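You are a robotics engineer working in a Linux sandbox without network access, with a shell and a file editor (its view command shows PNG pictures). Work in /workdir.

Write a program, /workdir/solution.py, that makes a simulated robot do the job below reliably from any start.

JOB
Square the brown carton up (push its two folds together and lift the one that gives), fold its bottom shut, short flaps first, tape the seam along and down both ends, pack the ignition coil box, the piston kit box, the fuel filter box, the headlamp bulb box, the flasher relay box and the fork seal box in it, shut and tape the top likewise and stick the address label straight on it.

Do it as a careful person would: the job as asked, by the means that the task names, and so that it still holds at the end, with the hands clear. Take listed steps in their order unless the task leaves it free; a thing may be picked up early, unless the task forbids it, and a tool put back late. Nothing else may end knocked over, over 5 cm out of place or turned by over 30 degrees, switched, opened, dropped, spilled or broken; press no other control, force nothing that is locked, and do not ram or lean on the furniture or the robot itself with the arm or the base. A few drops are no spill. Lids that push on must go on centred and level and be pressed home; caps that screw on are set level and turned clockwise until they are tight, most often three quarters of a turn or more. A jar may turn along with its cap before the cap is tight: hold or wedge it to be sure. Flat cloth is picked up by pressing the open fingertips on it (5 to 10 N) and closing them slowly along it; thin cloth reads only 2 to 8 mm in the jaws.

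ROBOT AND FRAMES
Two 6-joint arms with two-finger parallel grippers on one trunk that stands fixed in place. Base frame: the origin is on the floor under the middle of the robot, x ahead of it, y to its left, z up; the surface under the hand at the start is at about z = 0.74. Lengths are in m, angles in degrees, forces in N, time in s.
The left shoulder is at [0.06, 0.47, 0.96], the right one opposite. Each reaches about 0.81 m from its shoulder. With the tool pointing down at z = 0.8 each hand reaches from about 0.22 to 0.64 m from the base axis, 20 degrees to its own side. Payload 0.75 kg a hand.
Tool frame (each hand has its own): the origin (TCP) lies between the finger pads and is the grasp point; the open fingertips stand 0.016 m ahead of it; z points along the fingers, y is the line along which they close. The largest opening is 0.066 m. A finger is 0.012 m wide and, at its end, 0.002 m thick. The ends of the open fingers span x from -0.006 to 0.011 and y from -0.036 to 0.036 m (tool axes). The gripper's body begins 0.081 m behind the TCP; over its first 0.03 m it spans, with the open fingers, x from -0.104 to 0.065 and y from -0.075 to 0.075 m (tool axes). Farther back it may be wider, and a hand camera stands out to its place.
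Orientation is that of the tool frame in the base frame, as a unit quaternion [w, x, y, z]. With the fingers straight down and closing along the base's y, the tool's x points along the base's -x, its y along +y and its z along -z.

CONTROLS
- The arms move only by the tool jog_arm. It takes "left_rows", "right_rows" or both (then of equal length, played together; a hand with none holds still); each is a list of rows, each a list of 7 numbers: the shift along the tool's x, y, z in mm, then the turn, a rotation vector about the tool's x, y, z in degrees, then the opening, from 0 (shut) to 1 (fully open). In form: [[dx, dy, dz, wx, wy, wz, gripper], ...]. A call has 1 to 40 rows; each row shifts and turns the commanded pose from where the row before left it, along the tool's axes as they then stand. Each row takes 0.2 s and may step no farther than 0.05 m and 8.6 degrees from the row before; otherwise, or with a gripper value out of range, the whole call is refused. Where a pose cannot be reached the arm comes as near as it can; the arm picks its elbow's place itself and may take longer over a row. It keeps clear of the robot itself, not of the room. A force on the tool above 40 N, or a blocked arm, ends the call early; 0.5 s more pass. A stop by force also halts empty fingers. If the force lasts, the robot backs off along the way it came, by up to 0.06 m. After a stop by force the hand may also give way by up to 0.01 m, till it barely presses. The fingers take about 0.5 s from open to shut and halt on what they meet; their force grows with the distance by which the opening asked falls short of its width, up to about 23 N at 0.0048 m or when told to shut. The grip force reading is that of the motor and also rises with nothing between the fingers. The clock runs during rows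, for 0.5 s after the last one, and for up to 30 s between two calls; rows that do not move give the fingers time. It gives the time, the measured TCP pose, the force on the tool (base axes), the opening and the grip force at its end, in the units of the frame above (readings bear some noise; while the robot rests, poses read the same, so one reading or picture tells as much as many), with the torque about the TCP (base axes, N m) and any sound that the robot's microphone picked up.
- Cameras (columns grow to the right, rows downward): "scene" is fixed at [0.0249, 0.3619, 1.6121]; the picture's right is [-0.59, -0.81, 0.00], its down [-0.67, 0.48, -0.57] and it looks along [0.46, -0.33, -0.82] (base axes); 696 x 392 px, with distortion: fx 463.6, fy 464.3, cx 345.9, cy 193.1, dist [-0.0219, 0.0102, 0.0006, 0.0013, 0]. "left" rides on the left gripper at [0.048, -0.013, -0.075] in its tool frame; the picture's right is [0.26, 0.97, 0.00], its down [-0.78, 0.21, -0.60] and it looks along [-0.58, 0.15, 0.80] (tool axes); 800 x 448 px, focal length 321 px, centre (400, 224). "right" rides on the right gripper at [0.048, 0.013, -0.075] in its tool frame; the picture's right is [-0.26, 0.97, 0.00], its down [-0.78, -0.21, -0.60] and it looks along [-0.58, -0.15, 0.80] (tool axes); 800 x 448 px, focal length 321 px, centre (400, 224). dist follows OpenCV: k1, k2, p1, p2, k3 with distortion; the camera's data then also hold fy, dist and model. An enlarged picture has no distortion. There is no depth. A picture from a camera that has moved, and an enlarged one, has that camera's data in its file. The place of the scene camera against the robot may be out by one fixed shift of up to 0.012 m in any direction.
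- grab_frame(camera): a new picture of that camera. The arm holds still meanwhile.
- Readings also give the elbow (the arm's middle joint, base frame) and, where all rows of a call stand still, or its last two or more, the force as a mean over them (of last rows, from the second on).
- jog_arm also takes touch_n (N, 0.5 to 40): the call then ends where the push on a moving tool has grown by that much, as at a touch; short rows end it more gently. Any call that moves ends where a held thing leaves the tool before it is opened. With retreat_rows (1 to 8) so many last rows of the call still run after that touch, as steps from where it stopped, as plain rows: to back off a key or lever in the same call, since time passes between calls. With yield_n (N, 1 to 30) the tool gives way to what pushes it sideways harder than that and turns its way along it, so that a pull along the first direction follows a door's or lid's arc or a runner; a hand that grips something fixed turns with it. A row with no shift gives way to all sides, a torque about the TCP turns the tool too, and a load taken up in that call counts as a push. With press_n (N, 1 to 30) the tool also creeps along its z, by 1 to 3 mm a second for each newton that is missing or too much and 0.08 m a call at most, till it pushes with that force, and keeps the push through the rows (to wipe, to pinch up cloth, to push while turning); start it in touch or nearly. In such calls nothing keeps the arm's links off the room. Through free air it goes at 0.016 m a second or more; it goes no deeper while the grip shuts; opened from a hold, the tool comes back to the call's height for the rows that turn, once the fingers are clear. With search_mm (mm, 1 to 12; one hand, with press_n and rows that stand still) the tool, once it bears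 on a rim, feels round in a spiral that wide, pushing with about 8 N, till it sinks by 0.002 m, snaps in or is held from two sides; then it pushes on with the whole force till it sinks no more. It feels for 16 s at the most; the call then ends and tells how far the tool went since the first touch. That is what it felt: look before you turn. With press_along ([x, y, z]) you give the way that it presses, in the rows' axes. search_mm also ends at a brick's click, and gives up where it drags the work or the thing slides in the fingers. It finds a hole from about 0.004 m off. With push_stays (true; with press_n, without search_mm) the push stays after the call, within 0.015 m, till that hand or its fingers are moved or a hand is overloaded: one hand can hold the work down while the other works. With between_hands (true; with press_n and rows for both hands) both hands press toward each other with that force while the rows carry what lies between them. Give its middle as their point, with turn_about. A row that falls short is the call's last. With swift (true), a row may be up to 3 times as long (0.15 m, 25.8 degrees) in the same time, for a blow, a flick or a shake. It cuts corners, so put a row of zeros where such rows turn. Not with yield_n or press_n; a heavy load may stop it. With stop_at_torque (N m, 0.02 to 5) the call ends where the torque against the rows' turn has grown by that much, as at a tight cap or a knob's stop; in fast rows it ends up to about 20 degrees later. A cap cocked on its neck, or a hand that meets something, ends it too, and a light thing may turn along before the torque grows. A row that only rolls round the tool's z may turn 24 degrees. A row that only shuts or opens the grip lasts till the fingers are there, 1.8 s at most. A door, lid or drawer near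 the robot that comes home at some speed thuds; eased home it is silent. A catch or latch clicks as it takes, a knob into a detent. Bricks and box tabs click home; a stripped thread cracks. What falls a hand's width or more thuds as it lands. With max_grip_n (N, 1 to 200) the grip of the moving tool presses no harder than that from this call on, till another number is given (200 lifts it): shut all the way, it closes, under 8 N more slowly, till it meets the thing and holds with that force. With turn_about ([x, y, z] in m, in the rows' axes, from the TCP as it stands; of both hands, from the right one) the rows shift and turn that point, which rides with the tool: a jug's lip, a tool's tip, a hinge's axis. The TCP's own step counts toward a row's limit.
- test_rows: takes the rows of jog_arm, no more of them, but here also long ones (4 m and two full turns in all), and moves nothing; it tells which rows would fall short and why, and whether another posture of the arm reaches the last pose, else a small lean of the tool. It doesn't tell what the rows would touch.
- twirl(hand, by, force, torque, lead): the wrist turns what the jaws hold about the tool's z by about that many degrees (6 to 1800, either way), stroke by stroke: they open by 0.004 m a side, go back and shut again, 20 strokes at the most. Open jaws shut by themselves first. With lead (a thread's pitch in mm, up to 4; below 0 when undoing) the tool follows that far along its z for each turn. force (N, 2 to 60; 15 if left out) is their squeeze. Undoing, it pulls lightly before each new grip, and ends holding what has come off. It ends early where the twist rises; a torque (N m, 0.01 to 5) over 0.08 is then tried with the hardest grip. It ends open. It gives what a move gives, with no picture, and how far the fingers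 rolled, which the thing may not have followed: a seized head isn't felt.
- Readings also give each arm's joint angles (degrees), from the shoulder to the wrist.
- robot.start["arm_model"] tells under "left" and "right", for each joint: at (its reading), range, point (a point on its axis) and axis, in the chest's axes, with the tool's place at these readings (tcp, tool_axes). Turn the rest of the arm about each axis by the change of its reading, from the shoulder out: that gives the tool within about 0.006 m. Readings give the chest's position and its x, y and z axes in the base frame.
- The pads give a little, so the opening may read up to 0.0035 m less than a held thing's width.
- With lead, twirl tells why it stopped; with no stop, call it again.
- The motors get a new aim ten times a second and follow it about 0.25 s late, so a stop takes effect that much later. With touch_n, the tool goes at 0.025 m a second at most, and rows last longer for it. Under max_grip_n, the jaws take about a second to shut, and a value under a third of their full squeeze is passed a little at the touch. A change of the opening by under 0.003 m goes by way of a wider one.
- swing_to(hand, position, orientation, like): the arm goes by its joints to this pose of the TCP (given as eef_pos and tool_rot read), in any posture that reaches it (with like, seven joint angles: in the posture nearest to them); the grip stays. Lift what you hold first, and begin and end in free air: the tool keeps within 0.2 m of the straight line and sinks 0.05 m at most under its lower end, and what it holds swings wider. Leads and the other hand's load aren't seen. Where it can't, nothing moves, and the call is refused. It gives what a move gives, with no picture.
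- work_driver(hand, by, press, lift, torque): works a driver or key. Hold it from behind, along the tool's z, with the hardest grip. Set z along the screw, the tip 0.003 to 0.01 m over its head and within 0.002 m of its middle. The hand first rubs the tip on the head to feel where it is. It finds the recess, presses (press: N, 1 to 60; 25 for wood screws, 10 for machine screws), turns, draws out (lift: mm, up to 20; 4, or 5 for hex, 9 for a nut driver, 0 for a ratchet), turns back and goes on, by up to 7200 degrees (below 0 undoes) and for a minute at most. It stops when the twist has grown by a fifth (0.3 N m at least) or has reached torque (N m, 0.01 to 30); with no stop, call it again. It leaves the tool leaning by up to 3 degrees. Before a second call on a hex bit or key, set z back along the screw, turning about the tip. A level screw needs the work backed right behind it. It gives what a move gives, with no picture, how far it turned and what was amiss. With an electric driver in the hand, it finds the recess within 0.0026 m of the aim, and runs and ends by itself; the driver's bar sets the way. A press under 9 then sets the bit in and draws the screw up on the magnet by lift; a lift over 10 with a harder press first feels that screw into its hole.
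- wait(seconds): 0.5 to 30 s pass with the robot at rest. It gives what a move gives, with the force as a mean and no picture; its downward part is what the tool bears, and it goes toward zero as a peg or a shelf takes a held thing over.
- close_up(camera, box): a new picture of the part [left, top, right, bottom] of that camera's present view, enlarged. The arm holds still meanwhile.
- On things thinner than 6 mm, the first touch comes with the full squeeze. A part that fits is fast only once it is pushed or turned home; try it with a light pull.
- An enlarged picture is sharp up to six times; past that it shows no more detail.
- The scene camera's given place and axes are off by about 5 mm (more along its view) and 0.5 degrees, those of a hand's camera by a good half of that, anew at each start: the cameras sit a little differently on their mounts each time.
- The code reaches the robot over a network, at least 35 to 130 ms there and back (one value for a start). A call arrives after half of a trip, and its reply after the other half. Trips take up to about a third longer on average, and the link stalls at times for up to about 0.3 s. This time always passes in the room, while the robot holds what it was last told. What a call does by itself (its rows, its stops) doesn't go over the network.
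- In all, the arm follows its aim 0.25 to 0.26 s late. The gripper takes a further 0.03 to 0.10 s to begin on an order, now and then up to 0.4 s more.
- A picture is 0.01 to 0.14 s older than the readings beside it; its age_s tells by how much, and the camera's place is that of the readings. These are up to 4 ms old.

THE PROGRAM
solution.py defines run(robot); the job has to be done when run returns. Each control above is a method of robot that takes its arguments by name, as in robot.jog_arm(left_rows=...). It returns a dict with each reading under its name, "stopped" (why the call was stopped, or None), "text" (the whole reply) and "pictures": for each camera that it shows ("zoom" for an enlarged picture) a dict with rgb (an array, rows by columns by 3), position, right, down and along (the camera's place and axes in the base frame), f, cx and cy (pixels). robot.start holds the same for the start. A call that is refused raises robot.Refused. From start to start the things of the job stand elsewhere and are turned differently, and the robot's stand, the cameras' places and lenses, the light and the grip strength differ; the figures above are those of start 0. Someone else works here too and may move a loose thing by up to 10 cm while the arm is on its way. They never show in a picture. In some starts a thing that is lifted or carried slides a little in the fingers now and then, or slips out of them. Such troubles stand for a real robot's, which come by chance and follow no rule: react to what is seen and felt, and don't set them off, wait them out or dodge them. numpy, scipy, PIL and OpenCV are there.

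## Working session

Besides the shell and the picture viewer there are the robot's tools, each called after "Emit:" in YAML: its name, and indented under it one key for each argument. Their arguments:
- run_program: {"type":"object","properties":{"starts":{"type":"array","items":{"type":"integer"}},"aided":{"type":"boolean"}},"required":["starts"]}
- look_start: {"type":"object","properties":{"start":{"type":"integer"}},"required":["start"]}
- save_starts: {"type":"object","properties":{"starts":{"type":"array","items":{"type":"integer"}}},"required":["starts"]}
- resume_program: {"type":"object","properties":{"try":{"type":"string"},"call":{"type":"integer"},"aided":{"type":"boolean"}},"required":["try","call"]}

Start 0 reads:
t: 0.0
left_eef_pos: [0.4228, 0.3604, 0.9868]
left_tool_rot: [-0.007, 0.001, 1.0, 0.003]
left_force: [-0.4, -0.2, -0.1]
left_wrist_torque: [-0.04, 0.0, 0.02]
left_grip_width: 0.0661
left_grasp_force: 0.0
left_joint angles: [16.8, 5.8, 0.0, 96.9, 0.0, 78.2, 16.7]
left_elbow: [0.1469, 0.4438, 1.2521]
right_eef_pos: [0.3517, -0.0275, 0.9851]
right_tool_rot: [-0.004, -0.002, 1.0, -0.008]
right_force: [-0.8, 0.2, 0.0]
right_wrist_torque: [0.05, -0.02, 0.02]
right_grip_width: 0.0659
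right_grasp_force: 0.0
right_joint angles: [56.6, 39.1, 0.0, 45.2, 0.0, 96.8, 56.4]
right_elbow: [0.1878, -0.2748, 1.1561]
chest position: [-0.0001, -0.0, 0.9597]
chest axes: [[1.0, 0.0, 0.0], [0.0, 1.0, 0.0], [0.0, 0.0, 1.0]]
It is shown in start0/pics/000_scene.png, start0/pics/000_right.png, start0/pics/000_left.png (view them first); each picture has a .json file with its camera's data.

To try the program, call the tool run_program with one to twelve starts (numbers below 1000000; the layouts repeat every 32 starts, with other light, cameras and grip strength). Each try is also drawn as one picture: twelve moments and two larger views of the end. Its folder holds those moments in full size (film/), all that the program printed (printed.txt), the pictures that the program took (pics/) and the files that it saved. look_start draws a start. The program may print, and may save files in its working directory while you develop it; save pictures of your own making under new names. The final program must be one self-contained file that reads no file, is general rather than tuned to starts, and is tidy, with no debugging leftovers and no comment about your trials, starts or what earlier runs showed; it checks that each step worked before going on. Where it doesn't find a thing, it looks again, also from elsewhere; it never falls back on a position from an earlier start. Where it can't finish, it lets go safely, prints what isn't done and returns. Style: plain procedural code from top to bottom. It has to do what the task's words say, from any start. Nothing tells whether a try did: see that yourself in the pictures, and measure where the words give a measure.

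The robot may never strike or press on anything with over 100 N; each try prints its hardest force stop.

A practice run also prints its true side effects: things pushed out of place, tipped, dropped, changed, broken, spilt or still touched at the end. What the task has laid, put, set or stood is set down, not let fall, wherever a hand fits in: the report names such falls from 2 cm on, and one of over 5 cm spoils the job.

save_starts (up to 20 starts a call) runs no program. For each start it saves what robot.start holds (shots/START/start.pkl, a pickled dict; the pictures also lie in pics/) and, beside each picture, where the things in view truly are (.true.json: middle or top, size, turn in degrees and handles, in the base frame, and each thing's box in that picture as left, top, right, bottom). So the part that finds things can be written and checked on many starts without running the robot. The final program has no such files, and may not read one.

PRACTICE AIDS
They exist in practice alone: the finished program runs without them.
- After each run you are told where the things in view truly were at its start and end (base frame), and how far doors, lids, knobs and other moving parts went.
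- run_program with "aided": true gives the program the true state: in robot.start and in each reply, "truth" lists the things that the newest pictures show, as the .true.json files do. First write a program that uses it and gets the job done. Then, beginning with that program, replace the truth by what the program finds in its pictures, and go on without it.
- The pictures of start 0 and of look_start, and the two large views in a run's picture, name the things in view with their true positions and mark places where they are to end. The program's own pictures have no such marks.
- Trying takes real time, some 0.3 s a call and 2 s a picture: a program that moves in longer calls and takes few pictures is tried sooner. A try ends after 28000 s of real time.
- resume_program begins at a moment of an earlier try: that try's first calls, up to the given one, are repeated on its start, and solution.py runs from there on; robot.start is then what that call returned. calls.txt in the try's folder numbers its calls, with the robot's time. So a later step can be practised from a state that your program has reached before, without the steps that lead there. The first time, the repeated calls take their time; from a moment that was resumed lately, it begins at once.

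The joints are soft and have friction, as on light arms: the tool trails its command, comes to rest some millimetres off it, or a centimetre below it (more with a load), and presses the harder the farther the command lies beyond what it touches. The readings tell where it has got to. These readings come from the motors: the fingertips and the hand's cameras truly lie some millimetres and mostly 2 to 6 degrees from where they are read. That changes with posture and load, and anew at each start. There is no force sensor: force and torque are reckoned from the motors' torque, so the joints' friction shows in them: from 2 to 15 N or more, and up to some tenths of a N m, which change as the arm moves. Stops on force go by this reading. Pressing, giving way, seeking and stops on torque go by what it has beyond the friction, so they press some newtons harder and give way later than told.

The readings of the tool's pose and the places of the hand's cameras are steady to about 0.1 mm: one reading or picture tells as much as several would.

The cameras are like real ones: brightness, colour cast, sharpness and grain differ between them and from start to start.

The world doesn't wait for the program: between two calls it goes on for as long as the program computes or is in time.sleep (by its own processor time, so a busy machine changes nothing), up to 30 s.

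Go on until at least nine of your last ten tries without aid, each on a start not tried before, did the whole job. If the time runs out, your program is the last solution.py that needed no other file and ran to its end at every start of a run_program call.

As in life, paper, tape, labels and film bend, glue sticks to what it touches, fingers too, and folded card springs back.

```bash
cd /workdir; ls -laR . | head -100; nproc; free -g; python3 -c "import sys; print(sys.version)"; pip list 2>/dev/null
```

```text
.:
total 16
drwxr-xr-x  4 agent agent 4096 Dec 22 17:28 .
drwxr-xr-x 22 root  root  4096 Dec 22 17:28 ..
drwxr-xr-x  2 agent agent 4096 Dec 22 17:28 pics
drwxr-xr-x  3 agent agent 4096 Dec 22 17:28 start0

./pics:
total 8
drwxr-xr-x 2 agent agent 4096 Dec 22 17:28 .
drwxr-xr-x 4 agent agent 4096 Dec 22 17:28 ..

./start0:
total 12
drwxr-xr-x 3 agent agent 4096 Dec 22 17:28 .
drwxr-xr-x 4 agent agent 4096 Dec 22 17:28 ..
drwxr-xr-x 2 agent agent 4096 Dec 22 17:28 pics

./start0/pics:
total 1340
drwxr-xr-x 2 agent agent   4096 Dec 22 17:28 .
drwxr-xr-x 3 agent agent   4096 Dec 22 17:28 ..
-rw-r--r-- 1 agent agent    197 Jan  1  1970 000_left.json
-rw-r--r-- 1 agent agent 497377 Jan  1  1970 000_left.png
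-rw-r--r-- 1 agent agent    201 Jan  1  1970 000_right.json
-rw-r--r-- 1 agent agent 468123 Jan  1  1970 000_right.png
-rw-r--r-- 1 agent agent    276 Jan  1  1970 000_scene.json
-rw-r--r-- 1 agent agent 380770 Jan  1  1970 000_scene.png
2
               total        used        free      shared  buff/cache   available
Mem:               3           0           3           0           0           3
Swap:              0           0           0
3.13.15 (main, Aug  5 2026, 12:25:43) [GCC 15.3.0]
```

View /workdir/start0/pics/000_scene.png

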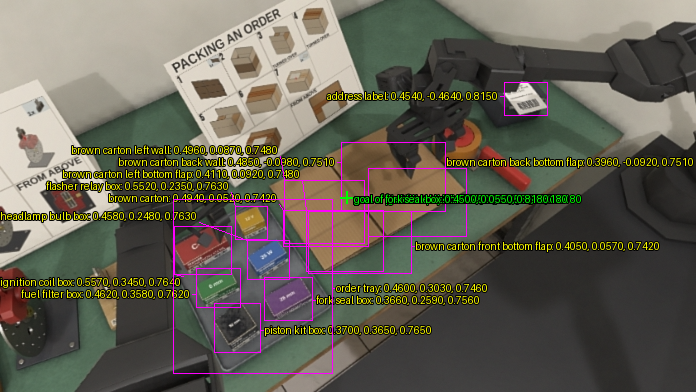

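View /workdir/start0/pics/000_right.png

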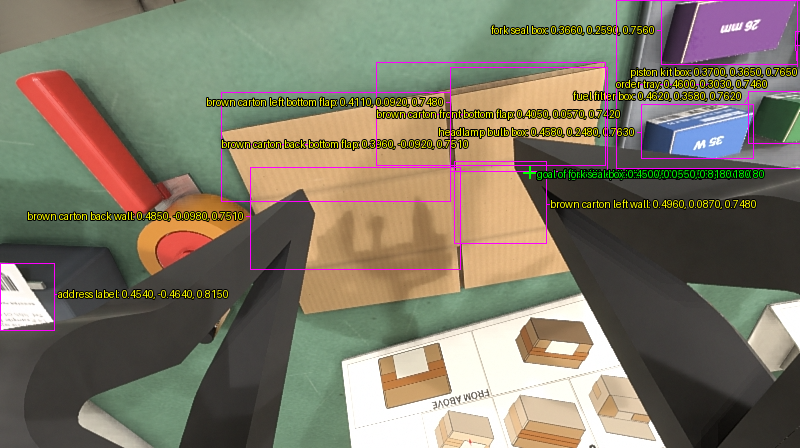

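View /workdir/start0/pics/000_left.png

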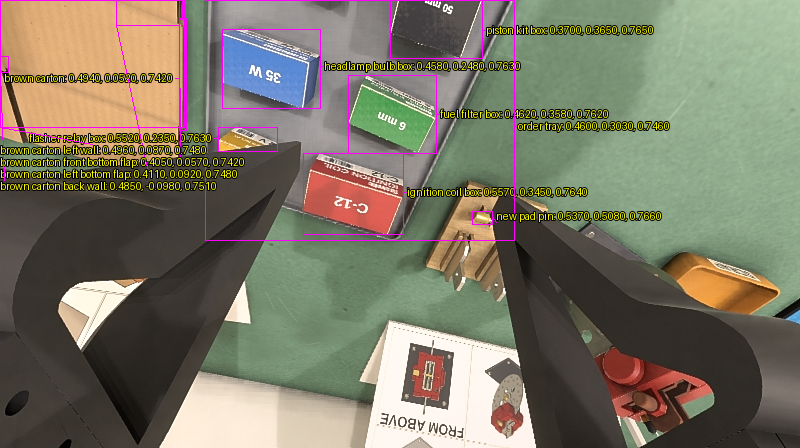

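Emit:
save_starts:
  starts: [0,1,2,3,4,5,6,7,8,9,10,11,12,13,14,15]

```text
shots/0: start.pkl, pics/000_scene.true.json, pics/000_right.true.json, pics/000_left.true.json
shots/1: start.pkl, pics/000_scene.true.json, pics/000_right.true.json, pics/000_left.true.json
shots/2: start.pkl, pics/000_scene.true.json, pics/000_right.true.json, pics/000_left.true.json
shots/3: start.pkl, pics/000_scene.true.json, pics/000_right.true.json, pics/000_left.true.json
shots/4: start.pkl, pics/000_scene.true.json, pics/000_right.true.json, pics/000_left.true.json
shots/5: start.pkl, pics/000_scene.true.json, pics/000_right.true.json, pics/000_left.true.json
shots/6: start.pkl, pics/000_scene.true.json, pics/000_right.true.json, pics/000_left.true.json
shots/7: start.pkl, pics/000_scene.true.json, pics/000_right.true.json, pics/000_left.true.json
shots/8: start.pkl, pics/000_scene.true.json, pics/000_right.true.json, pics/000_left.true.json
shots/9: start.pkl, pics/000_scene.true.json, pics/000_right.true.json, pics/000_left.true.json
shots/10: start.pkl, pics/000_scene.true.json, pics/000_right.true.json, pics/000_left.true.json
shots/11: start.pkl, pics/000_scene.true.json, pics/000_right.true.json, pics/000_left.true.json
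shots/12: start.pkl, pics/000_scene.true.json, pics/000_right.true.json, pics/000_left.true.json
shots/13: start.pkl, pics/000_scene.true.json, pics/000_right.true.json, pics/000_left.true.json
shots/14: start.pkl, pics/000_scene.true.json, pics/000_right.true.json, pics/000_left.true.json
shots/15: start.pkl, pics/000_scene.true.json, pics/000_right.true.json, pics/000_left.true.json
```

```bash
cd /workdir; cat start0/pics/*.json; python3 -c "
import numpy, scipy, cv2, PIL
print(numpy.__version__, scipy.__version__, cv2.__version__, PIL.__version__)
import pkgutil
print([m.name for m in pkgutil.iter_modules() if not m.name.startswith('_')])"
```

```text
{"position": [0.3758, 0.3466, 1.062], "right": [-0.2532, 0.9674, 0.0079], "down": [0.7846, 0.2006, 0.5866], "along": [0.5659, 0.1547, -0.8098], "f": 321.2, "cx": 400.0, "cy": 224.0, "age_s": 0.101}{"position": [0.3037, -0.0128, 1.0604], "right": [0.2534, 0.9672, -0.0185], "down": [0.7814, -0.1934, 0.5933], "along": [0.5702, -0.1648, -0.8048], "f": 321.2, "cx": 400.0, "cy": 224.0, "age_s": 0.107}{"position": [0.0249, 0.3619, 1.6121], "right": [-0.5876, -0.8091, 0.0], "down": [-0.6675, 0.4848, -0.5652], "along": [0.4573, -0.3321, -0.825], "f": 463.6, "cx": 345.9, "cy": 193.1, "fy": 464.3, "dist": [-0.0219, 0.0102, 0.0006, 0.0013, 0], "model": "radial", "age_s": 0.096}2.3.5 1.16.1 4.12.0 12.3.0
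['cv2', 'robot_link', 'abc', 'antigravity', 'argparse', 'ast', 'asyncio', 'base64', 'bdb', 'bisect', 'bz2', 'cProfile', 'calendar', 'cmd', 'code', 'codecs', 'codeop', 'collections', 'colorsys', 'compileall', 'concurrent', 'configparser', 'contextlib', 'contextvars', 'copy', 'copyreg', 'csv', 'ctypes', 'curses', 'dataclasses', 'datetime', 'dbm', 'decimal', 'difflib', 'dis', 'doctest', 'email', 'encodings', 'ensurepip', 'enum', 'filecmp', 'fileinput', 'fnmatch', 'fractions', 'ftplib', 'functools', 'genericpath', 'getopt', 'getpass', 'gettext', 'glob', 'graphlib', 'gzip', 'hashlib', 'heapq', 'hmac', 'html', 'http', 'idlelib', 'imaplib', 'importlib', 'inspect', 'io', 'ipaddress', 'json', 'keyword', 'linecache', 'locale', 'logging', 'lzma', 'mailbox', 'mimetypes', 'modulefinder', 'multiprocessing', 'netrc', 'ntpath', 'nturl2path', 'numbers', 'opcode', 'operator', 'optparse', 'os', 'pathlib', 'pdb', 'pickle', 'pickletools', 'pkgutil', 'platform', 'plistlib', 'poplib', 'posixpath', 'pprint', 'profile', 'pstats', 'pty', 'py_compile', 'pyclbr', 'pydoc', 'pydoc_data', 'queue', 'quopri', 'random', 're', 'reprlib', 'rlcompleter', 'runpy', 'sched', 'secrets', 'selectors', 'shelve', 'shlex', 'shutil', 'signal', 'site', 'smtplib', 'socket', 'socketserver', 'sqlite3', 'sre_compile', 'sre_constants', 'sre_parse', 'ssl', 'stat', 'statistics', 'string', 'stringprep', 'struct', 'subprocess', 'symtable', 'sysconfig', 'tabnanny', 'tarfile', 'tempfile', 'test', 'textwrap', 'this', 'threading', 'timeit', 'tkinter', 'token', 'tokenize', 'tomllib', 'trace', 'traceback', 'tracemalloc', 'tty', 'turtle', 'turtledemo', 'types', 'typing', 'unittest', 'urllib', 'uuid', 'venv', 'warnings', 'wave', 'weakref', 'webbrowser', 'wsgiref', 'xml', 'xmlrpc', 'zipapp', 'zipfile', 'zipimport', 'zoneinfo', 'array',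 'binascii', 'cmath', 'fcntl', 'grp', 'math', 'mmap', 'pyexpat', 'readline', 'resource', 'select', 'syslog', 'termios', 'unicodedata', 'xxlimited', 'xxlimited_35', 'xxsubtype', 'zlib', 'OpenGL', 'PIL', 'absl', 'etils', 'fsspec', 'glfw', 'importlib_resources', 'mujoco', 'numpy', 'scipy', 'typing_extensions', 'zipp']
```

```bash
cd /workdir; ls shots/0 shots/0/pics; for c in scene right left; do echo $c; cat shots/0/pics/000_$c.true.json; echo; done; python3 -c "
import pickle
s=pickle.load(open('shots/0/start.pkl','rb'))
for k,v in s.items():
    if k=='pictures':
        for c,p in v.items(): print(c,{a:(b if a!='rgb' else b.shape) for a,b in p.items()})
    else: print(k,':',v)
"
```

```text
shots/0:
pics
start.pkl

shots/0/pics:
000_left.json
000_left.png
000_left.true.json
000_right.json
000_right.png
000_right.true.json
000_scene.json
000_scene.png
000_scene.true.json
scene
{"time_s": 0.0, "things": [{"name": "brown carton", "centre": [0.494, 0.052, 0.742], "size": [0.22, 0.101, 0.004], "yaw": -93.0, "tilt": 0, "foot_top_z": [0.74, 0.743], "box": [283, 210, 368, 246]}, {"name": "ignition coil box", "centre": [0.557, 0.345, 0.764], "size": [0.095, 0.05, 0.04], "yaw": -90.0, "tilt": 0, "foot_top_z": [0.744, 0.784], "box": [174, 226, 231, 274]}, {"name": "brown carton inside", "top": [0.45, 0.055, 0.818], "size": [0.208, 0.138], "yaw": -93.0}, {"name": "piston kit box", "centre": [0.37, 0.365, 0.765], "size": [0.058, 0.055, 0.042], "yaw": -88.0, "tilt": 0, "foot_top_z": [0.744, 0.786], "box": [214, 303, 260, 352]}, {"name": "fuel filter box", "centre": [0.462, 0.358, 0.762], "size": [0.07, 0.036, 0.036], "yaw": -95.0, "tilt": 0, "foot_top_z": [0.744, 0.78], "box": [196, 268, 240, 307]}, {"name": "headlamp bulb box", "centre": [0.458, 0.248, 0.763], "size": [0.068, 0.038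, 0.038], "yaw": -89.0, "tilt": 0, "foot_top_z": [0.744, 0.782], "box": [247, 240, 289, 279]}, {"name": "flasher relay box", "centre": [0.552, 0.235, 0.763], "size": [0.05, 0.04, 0.038], "yaw": -96.0, "tilt": 0, "foot_top_z": [0.744, 0.782], "box": [235, 206, 267, 239]}, {"name": "fork seal box", "centre": [0.366, 0.259, 0.756], "size": [0.08, 0.044, 0.024], "yaw": -94.0, "tilt": 0, "foot_top_z": [0.744, 0.768], "box": [264, 277, 312, 320]}, {"name": "address label", "centre": [0.454, -0.464, 0.815], "size": [0.076, 0.114, 0.0], "yaw": -107.0, "tilt": 0, "foot_top_z": [0.814, 0.816], "box": [504, 82, 547, 115]}, {"name": "brown carton back bottom flap", "centre": [0.396, -0.092, 0.751], "handles": [[0.364, -0.126, 0.751]], "moves": "turns", "axis": [-0.06, -1.0, 0.0], "pivot": [0.434, -0.095, 0.751], "now": 0.0, "shut_open": [90.0, 0.0], "box": [368, 168, 466, 236]}, {"name": "order tray", "centre": [0.46, 0.303, 0.746], "size": [0.23, 0.3, 0.012], "yaw": -92.0, "tilt": 0, "foot_top_z": [0.74, 0.752], "box": [173, 199, 332, 373]}, {"name": "brown carton front bottom flap", "centre": [0.405, 0.057, 0.742], "handles": [[0.378, 0.095, 0.742]], "moves": "turns", "axis": [0.06, 1.0, 0.0], "pivot": [0.444, 0.055, 0.742], "now": 0.0, "shut_open": [90.0, 0.0], "box": [308, 211, 411, 273]}, {"name": "brown carton left bottom flap", "centre": [0.411, 0.092, 0.748], "handles": [[0.38, 0.07, 0.749]], "moves": "turns", "axis": [-0.06, -1.0, 0.03], "pivot": [0.45, 0.09, 0.748], "now": 0.0, "shut_open": [90.0, 0.0], "box": [306, 210, 383, 271]}, {"name": "new pad pin", "centre": [0.537, 0.508, 0.766], "size": [0.012, 0.012, 0.063], "yaw": 35.0, "tilt": 90, "foot_top_z": [0.76, 0.772]}, {"name": "brown carton back wall", "centre": [0.485, -0.098, 0.751], "moves": "turns", "axis": [-1.0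, 0.06, 0.0], "pivot": [0.478, -0.207, 0.749], "now": 178.0, "shut_open": [90.0, 0.0], "box": [341, 142, 445, 211]}, {"name": "brown carton left wall", "centre": [0.496, 0.087, 0.748], "moves": "turns", "axis": [-1.0, 0.06, 0.0], "pivot": [0.492, 0.012, 0.749], "now": 2.0, "shut_open": [90.0, 0.0], "box": [284, 180, 364, 243]}]}
right
{"time_s": 0.0, "things": [{"name": "brown carton", "centre": [0.494, 0.052, 0.742], "size": [0.22, 0.101, 0.004], "yaw": -93.0, "tilt": 0, "foot_top_z": [0.74, 0.743]}, {"name": "ignition coil box", "centre": [0.557, 0.345, 0.764], "size": [0.095, 0.05, 0.04], "yaw": -90.0, "tilt": 0, "foot_top_z": [0.744, 0.784]}, {"name": "brown carton inside", "top": [0.45, 0.055, 0.818], "size": [0.208, 0.138], "yaw": -93.0}, {"name": "piston kit box", "centre": [0.37, 0.365, 0.765], "size": [0.058, 0.055, 0.042], "yaw": -88.0, "tilt": 0, "foot_top_z": [0.744, 0.786], "box": [795, 31, 800, 45]}, {"name": "fuel filter box", "centre": [0.462, 0.358, 0.762], "size": [0.07, 0.036, 0.036], "yaw": -95.0, "tilt": 0, "foot_top_z": [0.744, 0.78], "box": [748, 91, 800, 143]}, {"name": "headlamp bulb box", "centre": [0.458, 0.248, 0.763], "size": [0.068, 0.038, 0.038], "yaw": -89.0, "tilt": 0, "foot_top_z": [0.744, 0.782], "box": [641, 104, 753, 158]}, {"name": "flasher relay box", "centre": [0.552, 0.235, 0.763], "size": [0.05, 0.04, 0.038], "yaw": -96.0, "tilt": 0, "foot_top_z": [0.744, 0.782]}, {"name": "fork seal box", "centre": [0.366, 0.259, 0.756], "size": [0.08, 0.044, 0.024], "yaw": -94.0, "tilt": 0, "foot_top_z": [0.744, 0.768], "box": [661, 0, 797, 64]}, {"name": "address label", "centre": [0.454, -0.464, 0.815], "size": [0.076, 0.114, 0.0], "yaw": -107.0, "tilt": 0, "foot_top_z": [0.814, 0.816], "box": [0, 263, 54, 330]}, {"name": "brown carton back bottom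 flap", "centre": [0.396, -0.092, 0.751], "handles": [[0.364, -0.126, 0.751]], "moves": "turns", "axis": [-0.06, -1.0, 0.0], "pivot": [0.434, -0.095, 0.751], "now": 0.0, "shut_open": [90.0, 0.0], "box": [221, 92, 450, 201]}, {"name": "order tray", "centre": [0.46, 0.303, 0.746], "size": [0.23, 0.3, 0.012], "yaw": -92.0, "tilt": 0, "foot_top_z": [0.74, 0.752], "box": [616, 0, 800, 168]}, {"name": "brown carton front bottom flap", "centre": [0.405, 0.057, 0.742], "handles": [[0.378, 0.095, 0.742]], "moves": "turns", "axis": [0.06, 1.0, 0.0], "pivot": [0.444, 0.055, 0.742], "now": 0.0, "shut_open": [90.0, 0.0], "box": [376, 62, 605, 165]}, {"name": "brown carton left bottom flap", "centre": [0.411, 0.092, 0.748], "handles": [[0.38, 0.07, 0.749]], "moves": "turns", "axis": [-0.06, -1.0, 0.03], "pivot": [0.45, 0.09, 0.748], "now": 0.0, "shut_open": [90.0, 0.0], "box": [450, 67, 607, 171]}, {"name": "new pad pin", "centre": [0.537, 0.508, 0.766], "size": [0.012, 0.012, 0.063], "yaw": 35.0, "tilt": 90, "foot_top_z": [0.76, 0.772]}, {"name": "brown carton back wall", "centre": [0.485, -0.098, 0.751], "moves": "turns", "axis": [-1.0, 0.06, 0.0], "pivot": [0.478, -0.207, 0.749], "now": 178.0, "shut_open": [90.0, 0.0], "box": [250, 167, 460, 269]}, {"name": "brown carton left wall", "centre": [0.496, 0.087, 0.748], "moves": "turns", "axis": [-1.0, 0.06, 0.0], "pivot": [0.492, 0.012, 0.749], "now": 2.0, "shut_open": [90.0, 0.0], "box": [454, 161, 546, 243]}]}
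left
{"time_s": 0.0, "things": [{"name": "brown carton", "centre": [0.494, 0.052, 0.742], "size": [0.22, 0.101, 0.004], "yaw": -93.0, "tilt": 0, "foot_top_z": [0.74, 0.743], "box": [179, 18, 186, 130]}, {"name": "ignition coil box", "centre": [0.557, 0.345, 0.764], "size": [0.095, 0.05, 0.04], "yaw": -90.0, "tilt": 0, "foot_top_z": [0.744, 0.784], "box": [303, 153, 403, 234]}, {"name": "brown carton inside", "top": [0.45, 0.055, 0.818], "size": [0.208, 0.138], "yaw": -93.0}, {"name": "piston kit box", "centre": [0.37, 0.365, 0.765], "size": [0.058, 0.055, 0.042], "yaw": -88.0, "tilt": 0, "foot_top_z": [0.744, 0.786], "box": [390, 0, 482, 58]}, {"name": "fuel filter box", "centre": [0.462, 0.358, 0.762], "size": [0.07, 0.036, 0.036], "yaw": -95.0, "tilt": 0, "foot_top_z": [0.744, 0.78], "box": [348, 75, 436, 153]}, {"name": "headlamp bulb box", "centre": [0.458, 0.248, 0.763], "size": [0.068, 0.038, 0.038], "yaw": -89.0, "tilt": 0, "foot_top_z": [0.744, 0.782], "box": [222, 29, 320, 108]}, {"name": "flasher relay box", "centre": [0.552, 0.235, 0.763], "size": [0.05, 0.04, 0.038], "yaw": -96.0, "tilt": 0, "foot_top_z": [0.744, 0.782], "box": [218, 127, 277, 151]}, {"name": "fork seal box", "centre": [0.366, 0.259, 0.756], "size": [0.08, 0.044, 0.024], "yaw": -94.0, "tilt": 0, "foot_top_z": [0.744, 0.768]}, {"name": "address label", "centre": [0.454, -0.464, 0.815], "size": [0.076, 0.114, 0.0], "yaw": -107.0, "tilt": 0, "foot_top_z": [0.814, 0.816]}, {"name": "brown carton back bottom flap", "centre": [0.396, -0.092, 0.751], "handles": [[0.364, -0.126, 0.751]], "moves": "turns", "axis": [-0.06, -1.0, 0.0], "pivot": [0.434, -0.095, 0.751], "now": 0.0, "shut_open": [90.0, 0.0]}, {"name": "order tray", "centre": [0.46, 0.303, 0.746], "size": [0.23, 0.3, 0.012], "yaw": -92.0, "tilt":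 0, "foot_top_z": [0.74, 0.752], "box": [205, 0, 514, 240]}, {"name": "brown carton front bottom flap", "centre": [0.405, 0.057, 0.742], "handles": [[0.378, 0.095, 0.742]], "moves": "turns", "axis": [0.06, 1.0, 0.0], "pivot": [0.444, 0.055, 0.742], "now": 0.0, "shut_open": [90.0, 0.0], "box": [179, 0, 182, 19]}, {"name": "brown carton left bottom flap", "centre": [0.411, 0.092, 0.748], "handles": [[0.38, 0.07, 0.749]], "moves": "turns", "axis": [-0.06, -1.0, 0.03], "pivot": [0.45, 0.09, 0.748], "now": 0.0, "shut_open": [90.0, 0.0], "box": [116, 0, 179, 25]}, {"name": "new pad pin", "centre": [0.537, 0.508, 0.766], "size": [0.012, 0.012, 0.063], "yaw": 35.0, "tilt": 90, "foot_top_z": [0.76, 0.772], "box": [472, 211, 492, 224]}, {"name": "brown carton back wall", "centre": [0.485, -0.098, 0.751], "moves": "turns", "axis": [-1.0, 0.06, 0.0], "pivot": [0.478, -0.207, 0.749], "now": 178.0, "shut_open": [90.0, 0.0], "box": [0, 56, 8, 72]}, {"name": "brown carton left wall", "centre": [0.496, 0.087, 0.748], "moves": "turns", "axis": [-1.0, 0.06, 0.0], "pivot": [0.492, 0.012, 0.749], "now": 2.0, "shut_open": [90.0, 0.0], "box": [0, 0, 184, 127]}]}
stopped : None
text : t: 0.0
left_eef_pos: [0.4228, 0.3604, 0.9868]
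left_tool_rot: [-0.007, 0.001, 1.0, 0.003]
left_force: [-0.4, -0.2, -0.1]
left_wrist_torque: [-0.04, 0.0, 0.02]
left_grip_width: 0.0661
left_grasp_force: 0.0
left_joint angles: [16.8, 5.8, 0.0, 96.9, 0.0, 78.2, 16.7]
left_elbow: [0.1469, 0.4438, 1.2521]
right_eef_pos: [0.3517, -0.0275, 0.9851]
right_tool_rot: [-0.004, -0.002, 1.0, -0.008]
right_force: [-0.8, 0.2, 0.0]
right_wrist_torque: [0.05, -0.02, 0.02]
right_grip_width: 0.0659
right_grasp_force: 0.0
right_joint angles: [56.6, 39.1, 0.0, 45.2, 0.0, 96.8, 56.4]
right_elbow: [0.1878, -0.2748, 1.1561]
chest position: [-0.0001, -0.0, 0.9597]
chest axes: [[1.0, 0.0, 0.0], [0.0, 1.0, 0.0], [0.0, 0.0, 1.0]]
t : 0.0
left_eef_pos : [0.4228, 0.3604, 0.9868]
left_tool_rot : [-0.007, 0.001, 1.0, 0.003]
left_force : [-0.4, -0.2, -0.1]
left_wrist_torque : [-0.04, 0.0, 0.02]
left_grip_width : 0.0661
left_grasp_force : 0.0
left_joint angles : [16.8, 5.8, 0.0, 96.9, 0.0, 78.2, 16.7]
left_elbow : [0.1469, 0.4438, 1.2521]
right_eef_pos : [0.3517, -0.0275, 0.9851]
right_tool_rot : [-0.004, -0.002, 1.0, -0.008]
right_force : [-0.8, 0.2, 0.0]
right_wrist_torque : [0.05, -0.02, 0.02]
right_grip_width : 0.0659
right_grasp_force : 0.0
right_joint angles : [56.6, 39.1, 0.0, 45.2, 0.0, 96.8, 56.4]
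right_elbow : [0.1878, -0.2748, 1.1561]
chest position : [-0.0001, -0.0, 0.9597]
chest axes : [[1.0, 0.0, 0.0], [0.0, 1.0, 0.0], [0.0, 0.0, 1.0]]
scene {'position': array([0.0249, 0.3619, 1.6121]), 'right': array([-0.5876, -0.8091,  0.    ]), 'down': array([-0.6675,  0.4848, -0.5652]), 'along': array([ 0.4573, -0.3321, -0.825 ]), 'f': 463.6, 'cx': 345.9, 'cy': 193.1, 'fy': 464.3, 'dist': array([-0.0219,  0.0102,  0.0006,  0.0013,  0.    ]), 'model': 'radial', 'age_s': 0.096, 'rgb': (392, 696, 3)}
right {'position': array([ 0.3037, -0.0128,  1.0604]), 'right': array([ 0.2534,  0.9672, -0.0185]), 'down': array([ 0.7814, -0.1934,  0.5933]), 'along': array([ 0.5702, -0.1648, -0.8048]), 'f': 321.2, 'cx': 400.0, 'cy': 224.0, 'age_s': 0.107, 'rgb': (448, 800, 3)}
left {'position': array([0.3758, 0.3466, 1.062 ]), 'right': array([-0.2532,  0.9674,  0.0079]), 'down': array([0.7846, 0.2006, 0.5866]), 'along': array([ 0.5659,  0.1547, -0.8098]), 'f': 321.2, 'cx': 400.0, 'cy': 224.0, 'age_s': 0.101, 'rgb': (448, 800, 3)}
arm_model : {'left': {'at': [16.83, 5.81, 0.0, 96.9, -0.02, 78.23, 16.67], 'range': [[-175.0, 175.0], [-104.0, 70.0], [0.0, 0.0], [2.0, 178.0], [-175.0, 175.0], [-105.0, 126.0], [-175.0, 175.0]], 'point': [[0.06, 0.47, -0.0481], [0.06, 0.47, 0.0], [0.06, 0.47, 0.0], [0.1458, 0.4441, 0.2924], [0.3325, 0.3876, 0.2484], [0.4259, 0.3593, 0.2265], [0.4243, 0.3599, 0.1217]], 'axis': [[0.0, 0.0, -1.0], [0.2895, 0.9572, 0.0], [0.0, 0.0, 0.0], [0.2895, 0.9572, 0.0], [-0.9337, 0.2824, 0.2199], [0.2896, 0.9572, 0.0003], [0.0155, -0.005, 0.9999]], 'slides': [False, False, False, False, False, False, False], 'tcp': [0.4229, 0.3603, 0.0267], 'tool_axes': [[-0.9999, 0.0019, 0.0147], [0.002, 1.0, 0.005], [-0.0147, 0.005, -0.9999]]}, 'right': {'at': [56.65, 39.13, 0.0, 45.2, -0.03,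 96.77, 56.41], 'range': [[-175.0, 175.0], [-104.0, 70.0], [0.0, 0.0], [2.0, 178.0], [-175.0, 175.0], [-105.0, 126.0], [-175.0, 175.0]], 'point': [[0.06, -0.47, -0.048], [0.06, -0.47, 0.0], [0.06, -0.47, 0.0], [0.1895, -0.2733, 0.1951], [0.2989, -0.107, 0.2149], [0.3536, -0.0239, 0.2247], [0.3526, -0.0256, 0.12]], 'axis': [[0.0, 0.0, 1.0], [-0.8353, 0.5498, 0.0], [0.0, 0.0, 0.0], [-0.8353, 0.5498, 0.0], [0.5471, 0.8312, 0.0987], [-0.8353, 0.5498, -0.0006], [-0.0102, -0.0165, -0.9998]], 'slides': [False, False, False, False, False, False, False], 'tcp': [0.3517, -0.0272, 0.025], 'tool_axes': [[-1.0, -0.0033, 0.0094], [-0.0035, 0.9999, -0.0164], [-0.0094, -0.0165, -0.9998]]}}
```

Emit:
save_starts:
  starts: [16,17,18,19]

```text
shots/16: start.pkl, pics/000_scene.true.json, pics/000_right.true.json, pics/000_left.true.json
shots/17: start.pkl, pics/000_scene.true.json, pics/000_right.true.json, pics/000_left.true.json
shots/18: start.pkl, pics/000_scene.true.json, pics/000_right.true.json, pics/000_left.true.json
shots/19: start.pkl, pics/000_scene.true.json, pics/000_right.true.json, pics/000_left.true.json
```

```bash
cd /workdir; mkdir -p tools view; cat > tools/montage.py <<'E'
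import sys
from PIL import Image, ImageDraw
def montage(files, out, cols=2, scale=1.0, label=True):
    ims=[Image.open(f).convert('RGB') for f in files]
    w=int(max(i.width for i in ims)*scale); h=int(max(i.height for i in ims)*scale)
    rows=(len(ims)+cols-1)//cols
    M=Image.new('RGB',(w*cols,h*rows))
    for k,(im,f) in enumerate(zip(ims,files)):
        im=im.resize((int(im.width*scale),int(im.height*scale)),Image.LANCZOS)
        if label:
            d=ImageDraw.Draw(im); t='/'.join(f.split('/')[-3:]); d.rectangle([0,0,6*len(t)+4,12],fill=(0,0,0)); d.text((2,0),t,fill=(255,255,0))
        M.paste(im,((k%cols)*w,(k//cols)*h))
    M.save(out)
if __name__=='__main__':
    montage(sys.argv[4:],sys.argv[1],int(sys.argv[2]),float(sys.argv[3]))
E
python3 tools/montage.py view/a.png 2 1.0 shots/{0,1,2,3,4,5,6,7}/pics/000_scene.png
python3 - <<'E'
import json
for s in range(20):
    T={t['name']:t for t in json.load(open(f'/workdir/shots/{s}/pics/000_scene.true.json'))['things']}
    print(s,[ (n, T[n].get('centre',T[n].get('top')), T[n]['size'], T[n]['yaw']) for n in ['brown carton','brown carton inside','address label','order tray'] if n in T])
    print('    ',[n for n in T if 'carton' not in n and 'box' not in n])
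E
```

```text
0 [('brown carton', [0.494, 0.052, 0.742], [0.22, 0.101, 0.004], -93.0), ('brown carton inside', [0.45, 0.055, 0.818], [0.208, 0.138], -93.0), ('address label', [0.454, -0.464, 0.815], [0.076, 0.114, 0.0], -107.0), ('order tray', [0.46, 0.303, 0.746], [0.23, 0.3, 0.012], -92.0)]
     ['address label', 'order tray', 'new pad pin']
1 [('brown carton', [0.46, 0.05, 0.742], [0.22, 0.101, 0.004], -90.0), ('brown carton inside', [0.415, 0.05, 0.818], [0.208, 0.138], -90.0), ('address label', [0.538, -0.474, 0.815], [0.076, 0.114, 0.0], -98.0), ('order tray', [0.457, 0.309, 0.746], [0.23, 0.3, 0.012], -98.0)]
     ['address label', 'order tray', 'new pad pin']
2 [('brown carton', [0.52, 0.006, 0.742], [0.22, 0.101, 0.004], 173.0), ('brown carton inside', [0.526, 0.051, 0.818], [0.208, 0.138], 173.0), ('address label', [0.52, -0.469, 0.815], [0.076, 0.114, 0.0], -101.0), ('order tray', [0.491, 0.288, 0.746], [0.23, 0.3, 0.012], -94.0)]
     ['address label', 'order tray', 'new pad pin', 'new brake pad', 'pad holder']
3 [('brown carton', [0.426, 0.034, 0.742], [0.22, 0.101, 0.004], -91.0), ('brown carton inside', [0.382, 0.035, 0.818], [0.208, 0.138], -91.0), ('address label', [0.415, -0.481, 0.815], [0.076, 0.114, 0.0], -84.0), ('order tray', [0.438, 0.315, 0.746], [0.23, 0.3, 0.012], -96.0)]
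     ['address label', 'order tray', 'new pad pin']
4 [('brown carton', [0.435, 0.054, 0.742], [0.22, 0.101, 0.004], -103.0), ('brown carton inside', [0.391, 0.064, 0.818], [0.208, 0.138], -103.0), ('address label', [0.55, -0.464, 0.815], [0.076, 0.114, 0.0], -94.0), ('order tray', [0.494, 0.312, 0.746], [0.23, 0.3, 0.012], -89.0)]
     ['address label', 'order tray', 'new pad pin', 'new brake pad']
5 [('brown carton', [0.41, 0.05, 0.742], [0.22, 0.101, 0.004], -90.0), ('brown carton inside', [0.365, 0.05, 0.818], [0.208, 0.138], -90.0), ('address label', [0.455, -0.461, 0.815], [0.076, 0.114, 0.0], -93.0), ('order tray', [0.432, 0.295, 0.746], [0.23, 0.3, 0.012], -89.0)]
     ['address label', 'new pad pin', 'order tray', 'new brake pad', 'pad holder']
6 [('brown carton', [0.46, 0.05, 0.742], [0.22, 0.101, 0.004], -90.0), ('brown carton inside', [0.415, 0.05, 0.818], [0.208, 0.138], -90.0), ('address label', [0.493, -0.467, 0.815], [0.076, 0.114, 0.0], -81.0)]
     ['address label']
7 [('brown carton', [0.46, 0.05, 0.742], [0.22, 0.101, 0.004], -90.0), ('brown carton inside', [0.415, 0.05, 0.818], [0.208, 0.138], -90.0), ('address label', [0.474, -0.482, 0.815], [0.076, 0.114, 0.0], -76.0), ('order tray', [0.449, 0.299, 0.746], [0.23, 0.3, 0.012], -93.0)]
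     ['address label', 'order tray', 'new pad pin', 'new brake pad', 'pad holder']
8 [('brown carton', [0.476, 0.053, 0.742], [0.22, 0.101, 0.004], -89.0), ('brown carton inside', [0.431, 0.052, 0.818], [0.208, 0.138], -89.0), ('address label', [0.491, -0.462, 0.815], [0.076, 0.114, 0.0], -118.0), ('order tray', [0.442, 0.3, 0.746], [0.23, 0.3, 0.012], -92.0)]
     ['address label', 'order tray', 'new pad pin', 'new brake pad']
9 [('brown carton', [0.477, 0.055, 0.742], [0.22, 0.101, 0.004], -95.0), ('brown carton inside', [0.432, 0.058, 0.818], [0.208, 0.138], -95.0), ('address label', [0.525, -0.471, 0.815], [0.076, 0.114, 0.0], -85.0), ('order tray', [0.432, 0.311, 0.746], [0.23, 0.3, 0.012], -95.0)]
     ['address label', 'order tray', 'new pad pin', 'new brake pad']
10 [('brown carton', [0.418, 0.053, 0.742], [0.22, 0.101, 0.004], -94.0), ('brown carton inside', [0.374, 0.056, 0.818], [0.208, 0.138], -94.0), ('address label', [0.465, -0.482, 0.815], [0.076, 0.114, 0.0], -71.0), ('order tray', [0.495, 0.312, 0.746], [0.23, 0.3, 0.012], -95.0)]
     ['address label', 'order tray']
11 [('brown carton', [0.414, 0.055, 0.742], [0.22, 0.101, 0.004], -92.0), ('brown carton inside', [0.37, 0.057, 0.818], [0.208, 0.138], -92.0), ('address label', [0.469, -0.467, 0.815], [0.076, 0.114, 0.0], -86.0), ('order tray', [0.465, 0.311, 0.746], [0.23, 0.3, 0.012], -88.0)]
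     ['address label', 'rusty pad pin', 'new pad pin', 'order tray']
12 [('brown carton', [0.463, -0.002, 0.742], [0.22, 0.101, 0.004], -100.0), ('brown carton inside', [0.419, 0.006, 0.818], [0.208, 0.138], -100.0), ('address label', [0.484, -0.515, 0.815], [0.076, 0.114, 0.0], -90.0), ('order tray', [0.475, 0.258, 0.746], [0.23, 0.3, 0.012], -90.0)]
     ['address label', 'order tray']
13 [('brown carton', [0.453, 0.053, 0.742], [0.22, 0.101, 0.004], -101.0), ('address label', [0.454, -0.476, 0.815], [0.076, 0.114, 0.0], -94.0), ('order tray', [0.48, 0.306, 0.746], [0.23, 0.3, 0.012], -89.0)]
     ['address label', 'order tray', 'new pad pin', 'new brake pad', 'pad holder']
14 [('brown carton', [0.48, 0.046, 0.742], [0.22, 0.101, 0.004], -103.0), ('brown carton inside', [0.436, 0.056, 0.818], [0.208, 0.138], -103.0), ('address label', [0.51, -0.461, 0.815], [0.076, 0.114, 0.0], -105.0), ('order tray', [0.459, 0.307, 0.746], [0.23, 0.3, 0.012], -92.0)]
     ['address label', 'order tray', 'new pad pin']
15 [('brown carton', [0.434, 0.054, 0.742], [0.22, 0.101, 0.004], -91.0), ('brown carton inside', [0.39, 0.054, 0.818], [0.208, 0.138], -91.0), ('address label', [0.502, -0.474, 0.815], [0.076, 0.114, 0.0], -102.0), ('order tray', [0.458, 0.31, 0.746], [0.23, 0.3, 0.012], -87.0)]
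     ['address label', 'order tray', 'new pad pin', 'rusty pad pin']
16 [('brown carton', [0.396, -0.008, 0.742], [0.22, 0.101, 0.004], 2.0), ('brown carton inside', [0.397, -0.052, 0.818], [0.208, 0.138], 2.0), ('address label', [0.51, -0.483, 0.815], [0.076, 0.114, 0.0], -69.0)]
     ['address label']
17 [('brown carton', [0.46, 0.05, 0.742], [0.22, 0.101, 0.004], -90.0), ('brown carton inside', [0.415, 0.05, 0.818], [0.208, 0.138], -90.0), ('address label', [0.411, -0.466, 0.815], [0.076, 0.114, 0.0], -88.0), ('order tray', [0.372, 0.325, 0.746], [0.23, 0.3, 0.012], -1.0)]
     ['address label', 'order tray', 'new pad pin', 'new brake pad']
18 [('brown carton', [0.46, 0.05, 0.742], [0.22, 0.101, 0.004], -90.0), ('brown carton inside', [0.415, 0.05, 0.818], [0.208, 0.138], -90.0), ('address label', [0.434, -0.483, 0.815], [0.076, 0.114, 0.0], -72.0), ('order tray', [0.418, 0.297, 0.746], [0.23, 0.3, 0.012], -90.0)]
     ['address label', 'order tray']
19 [('brown carton', [0.456, 0.054, 0.742], [0.22, 0.101, 0.004], -88.0), ('brown carton inside', [0.411, 0.053, 0.818], [0.208, 0.138], -88.0), ('address label', [0.463, -0.464, 0.815], [0.076, 0.114, 0.0], -96.0), ('order tray', [0.419, 0.313, 0.746], [0.23, 0.3, 0.012], -85.0)]
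     ['address label', 'order tray', 'new pad pin']
```

View /workdir/view/a.png

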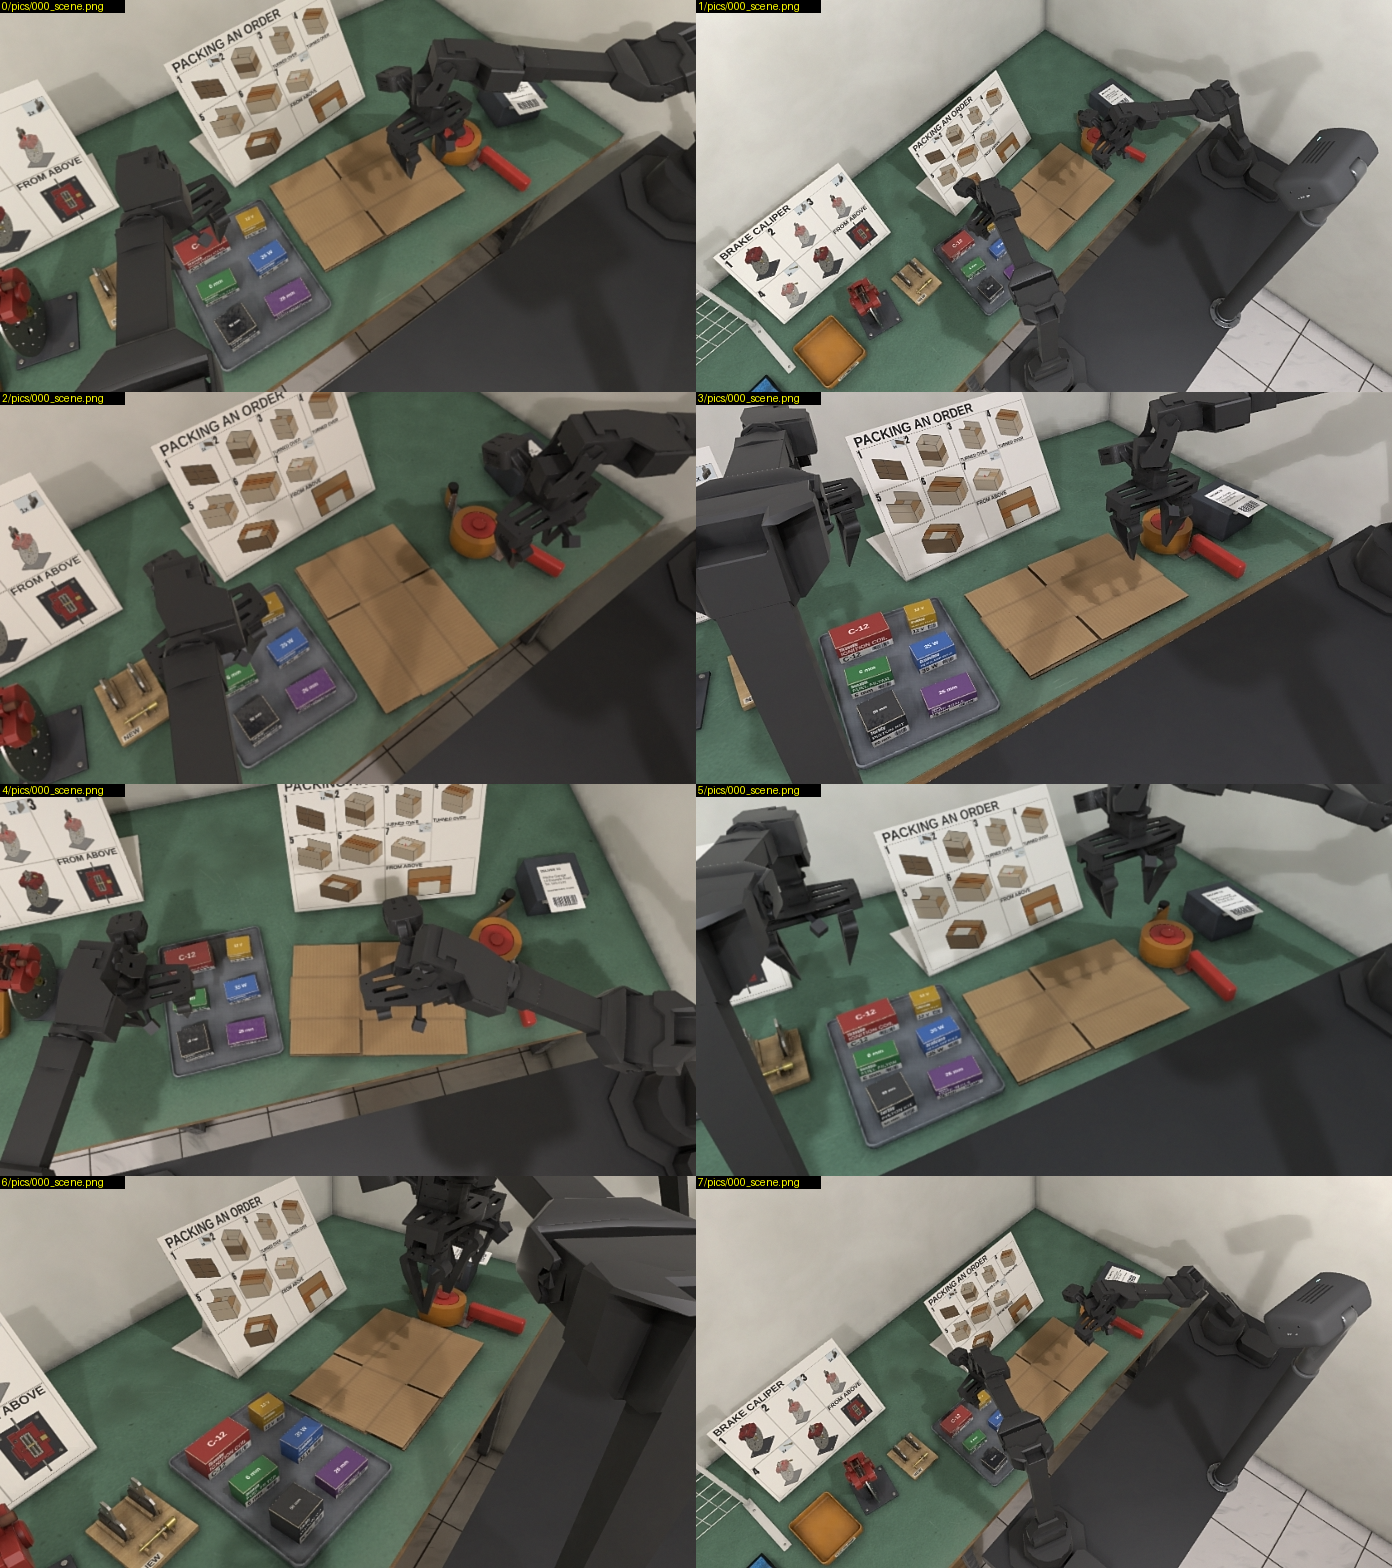

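```bash
cd /workdir; python3 tools/montage.py view/a.png 2 1.0 shots/{8,9,10,11,12,13}/pics/000_scene.png; python3 tools/montage.py view/b.png 2 1.0 shots/{14,15,16,17,18,19}/pics/000_scene.png
```

```text
(no output)
```

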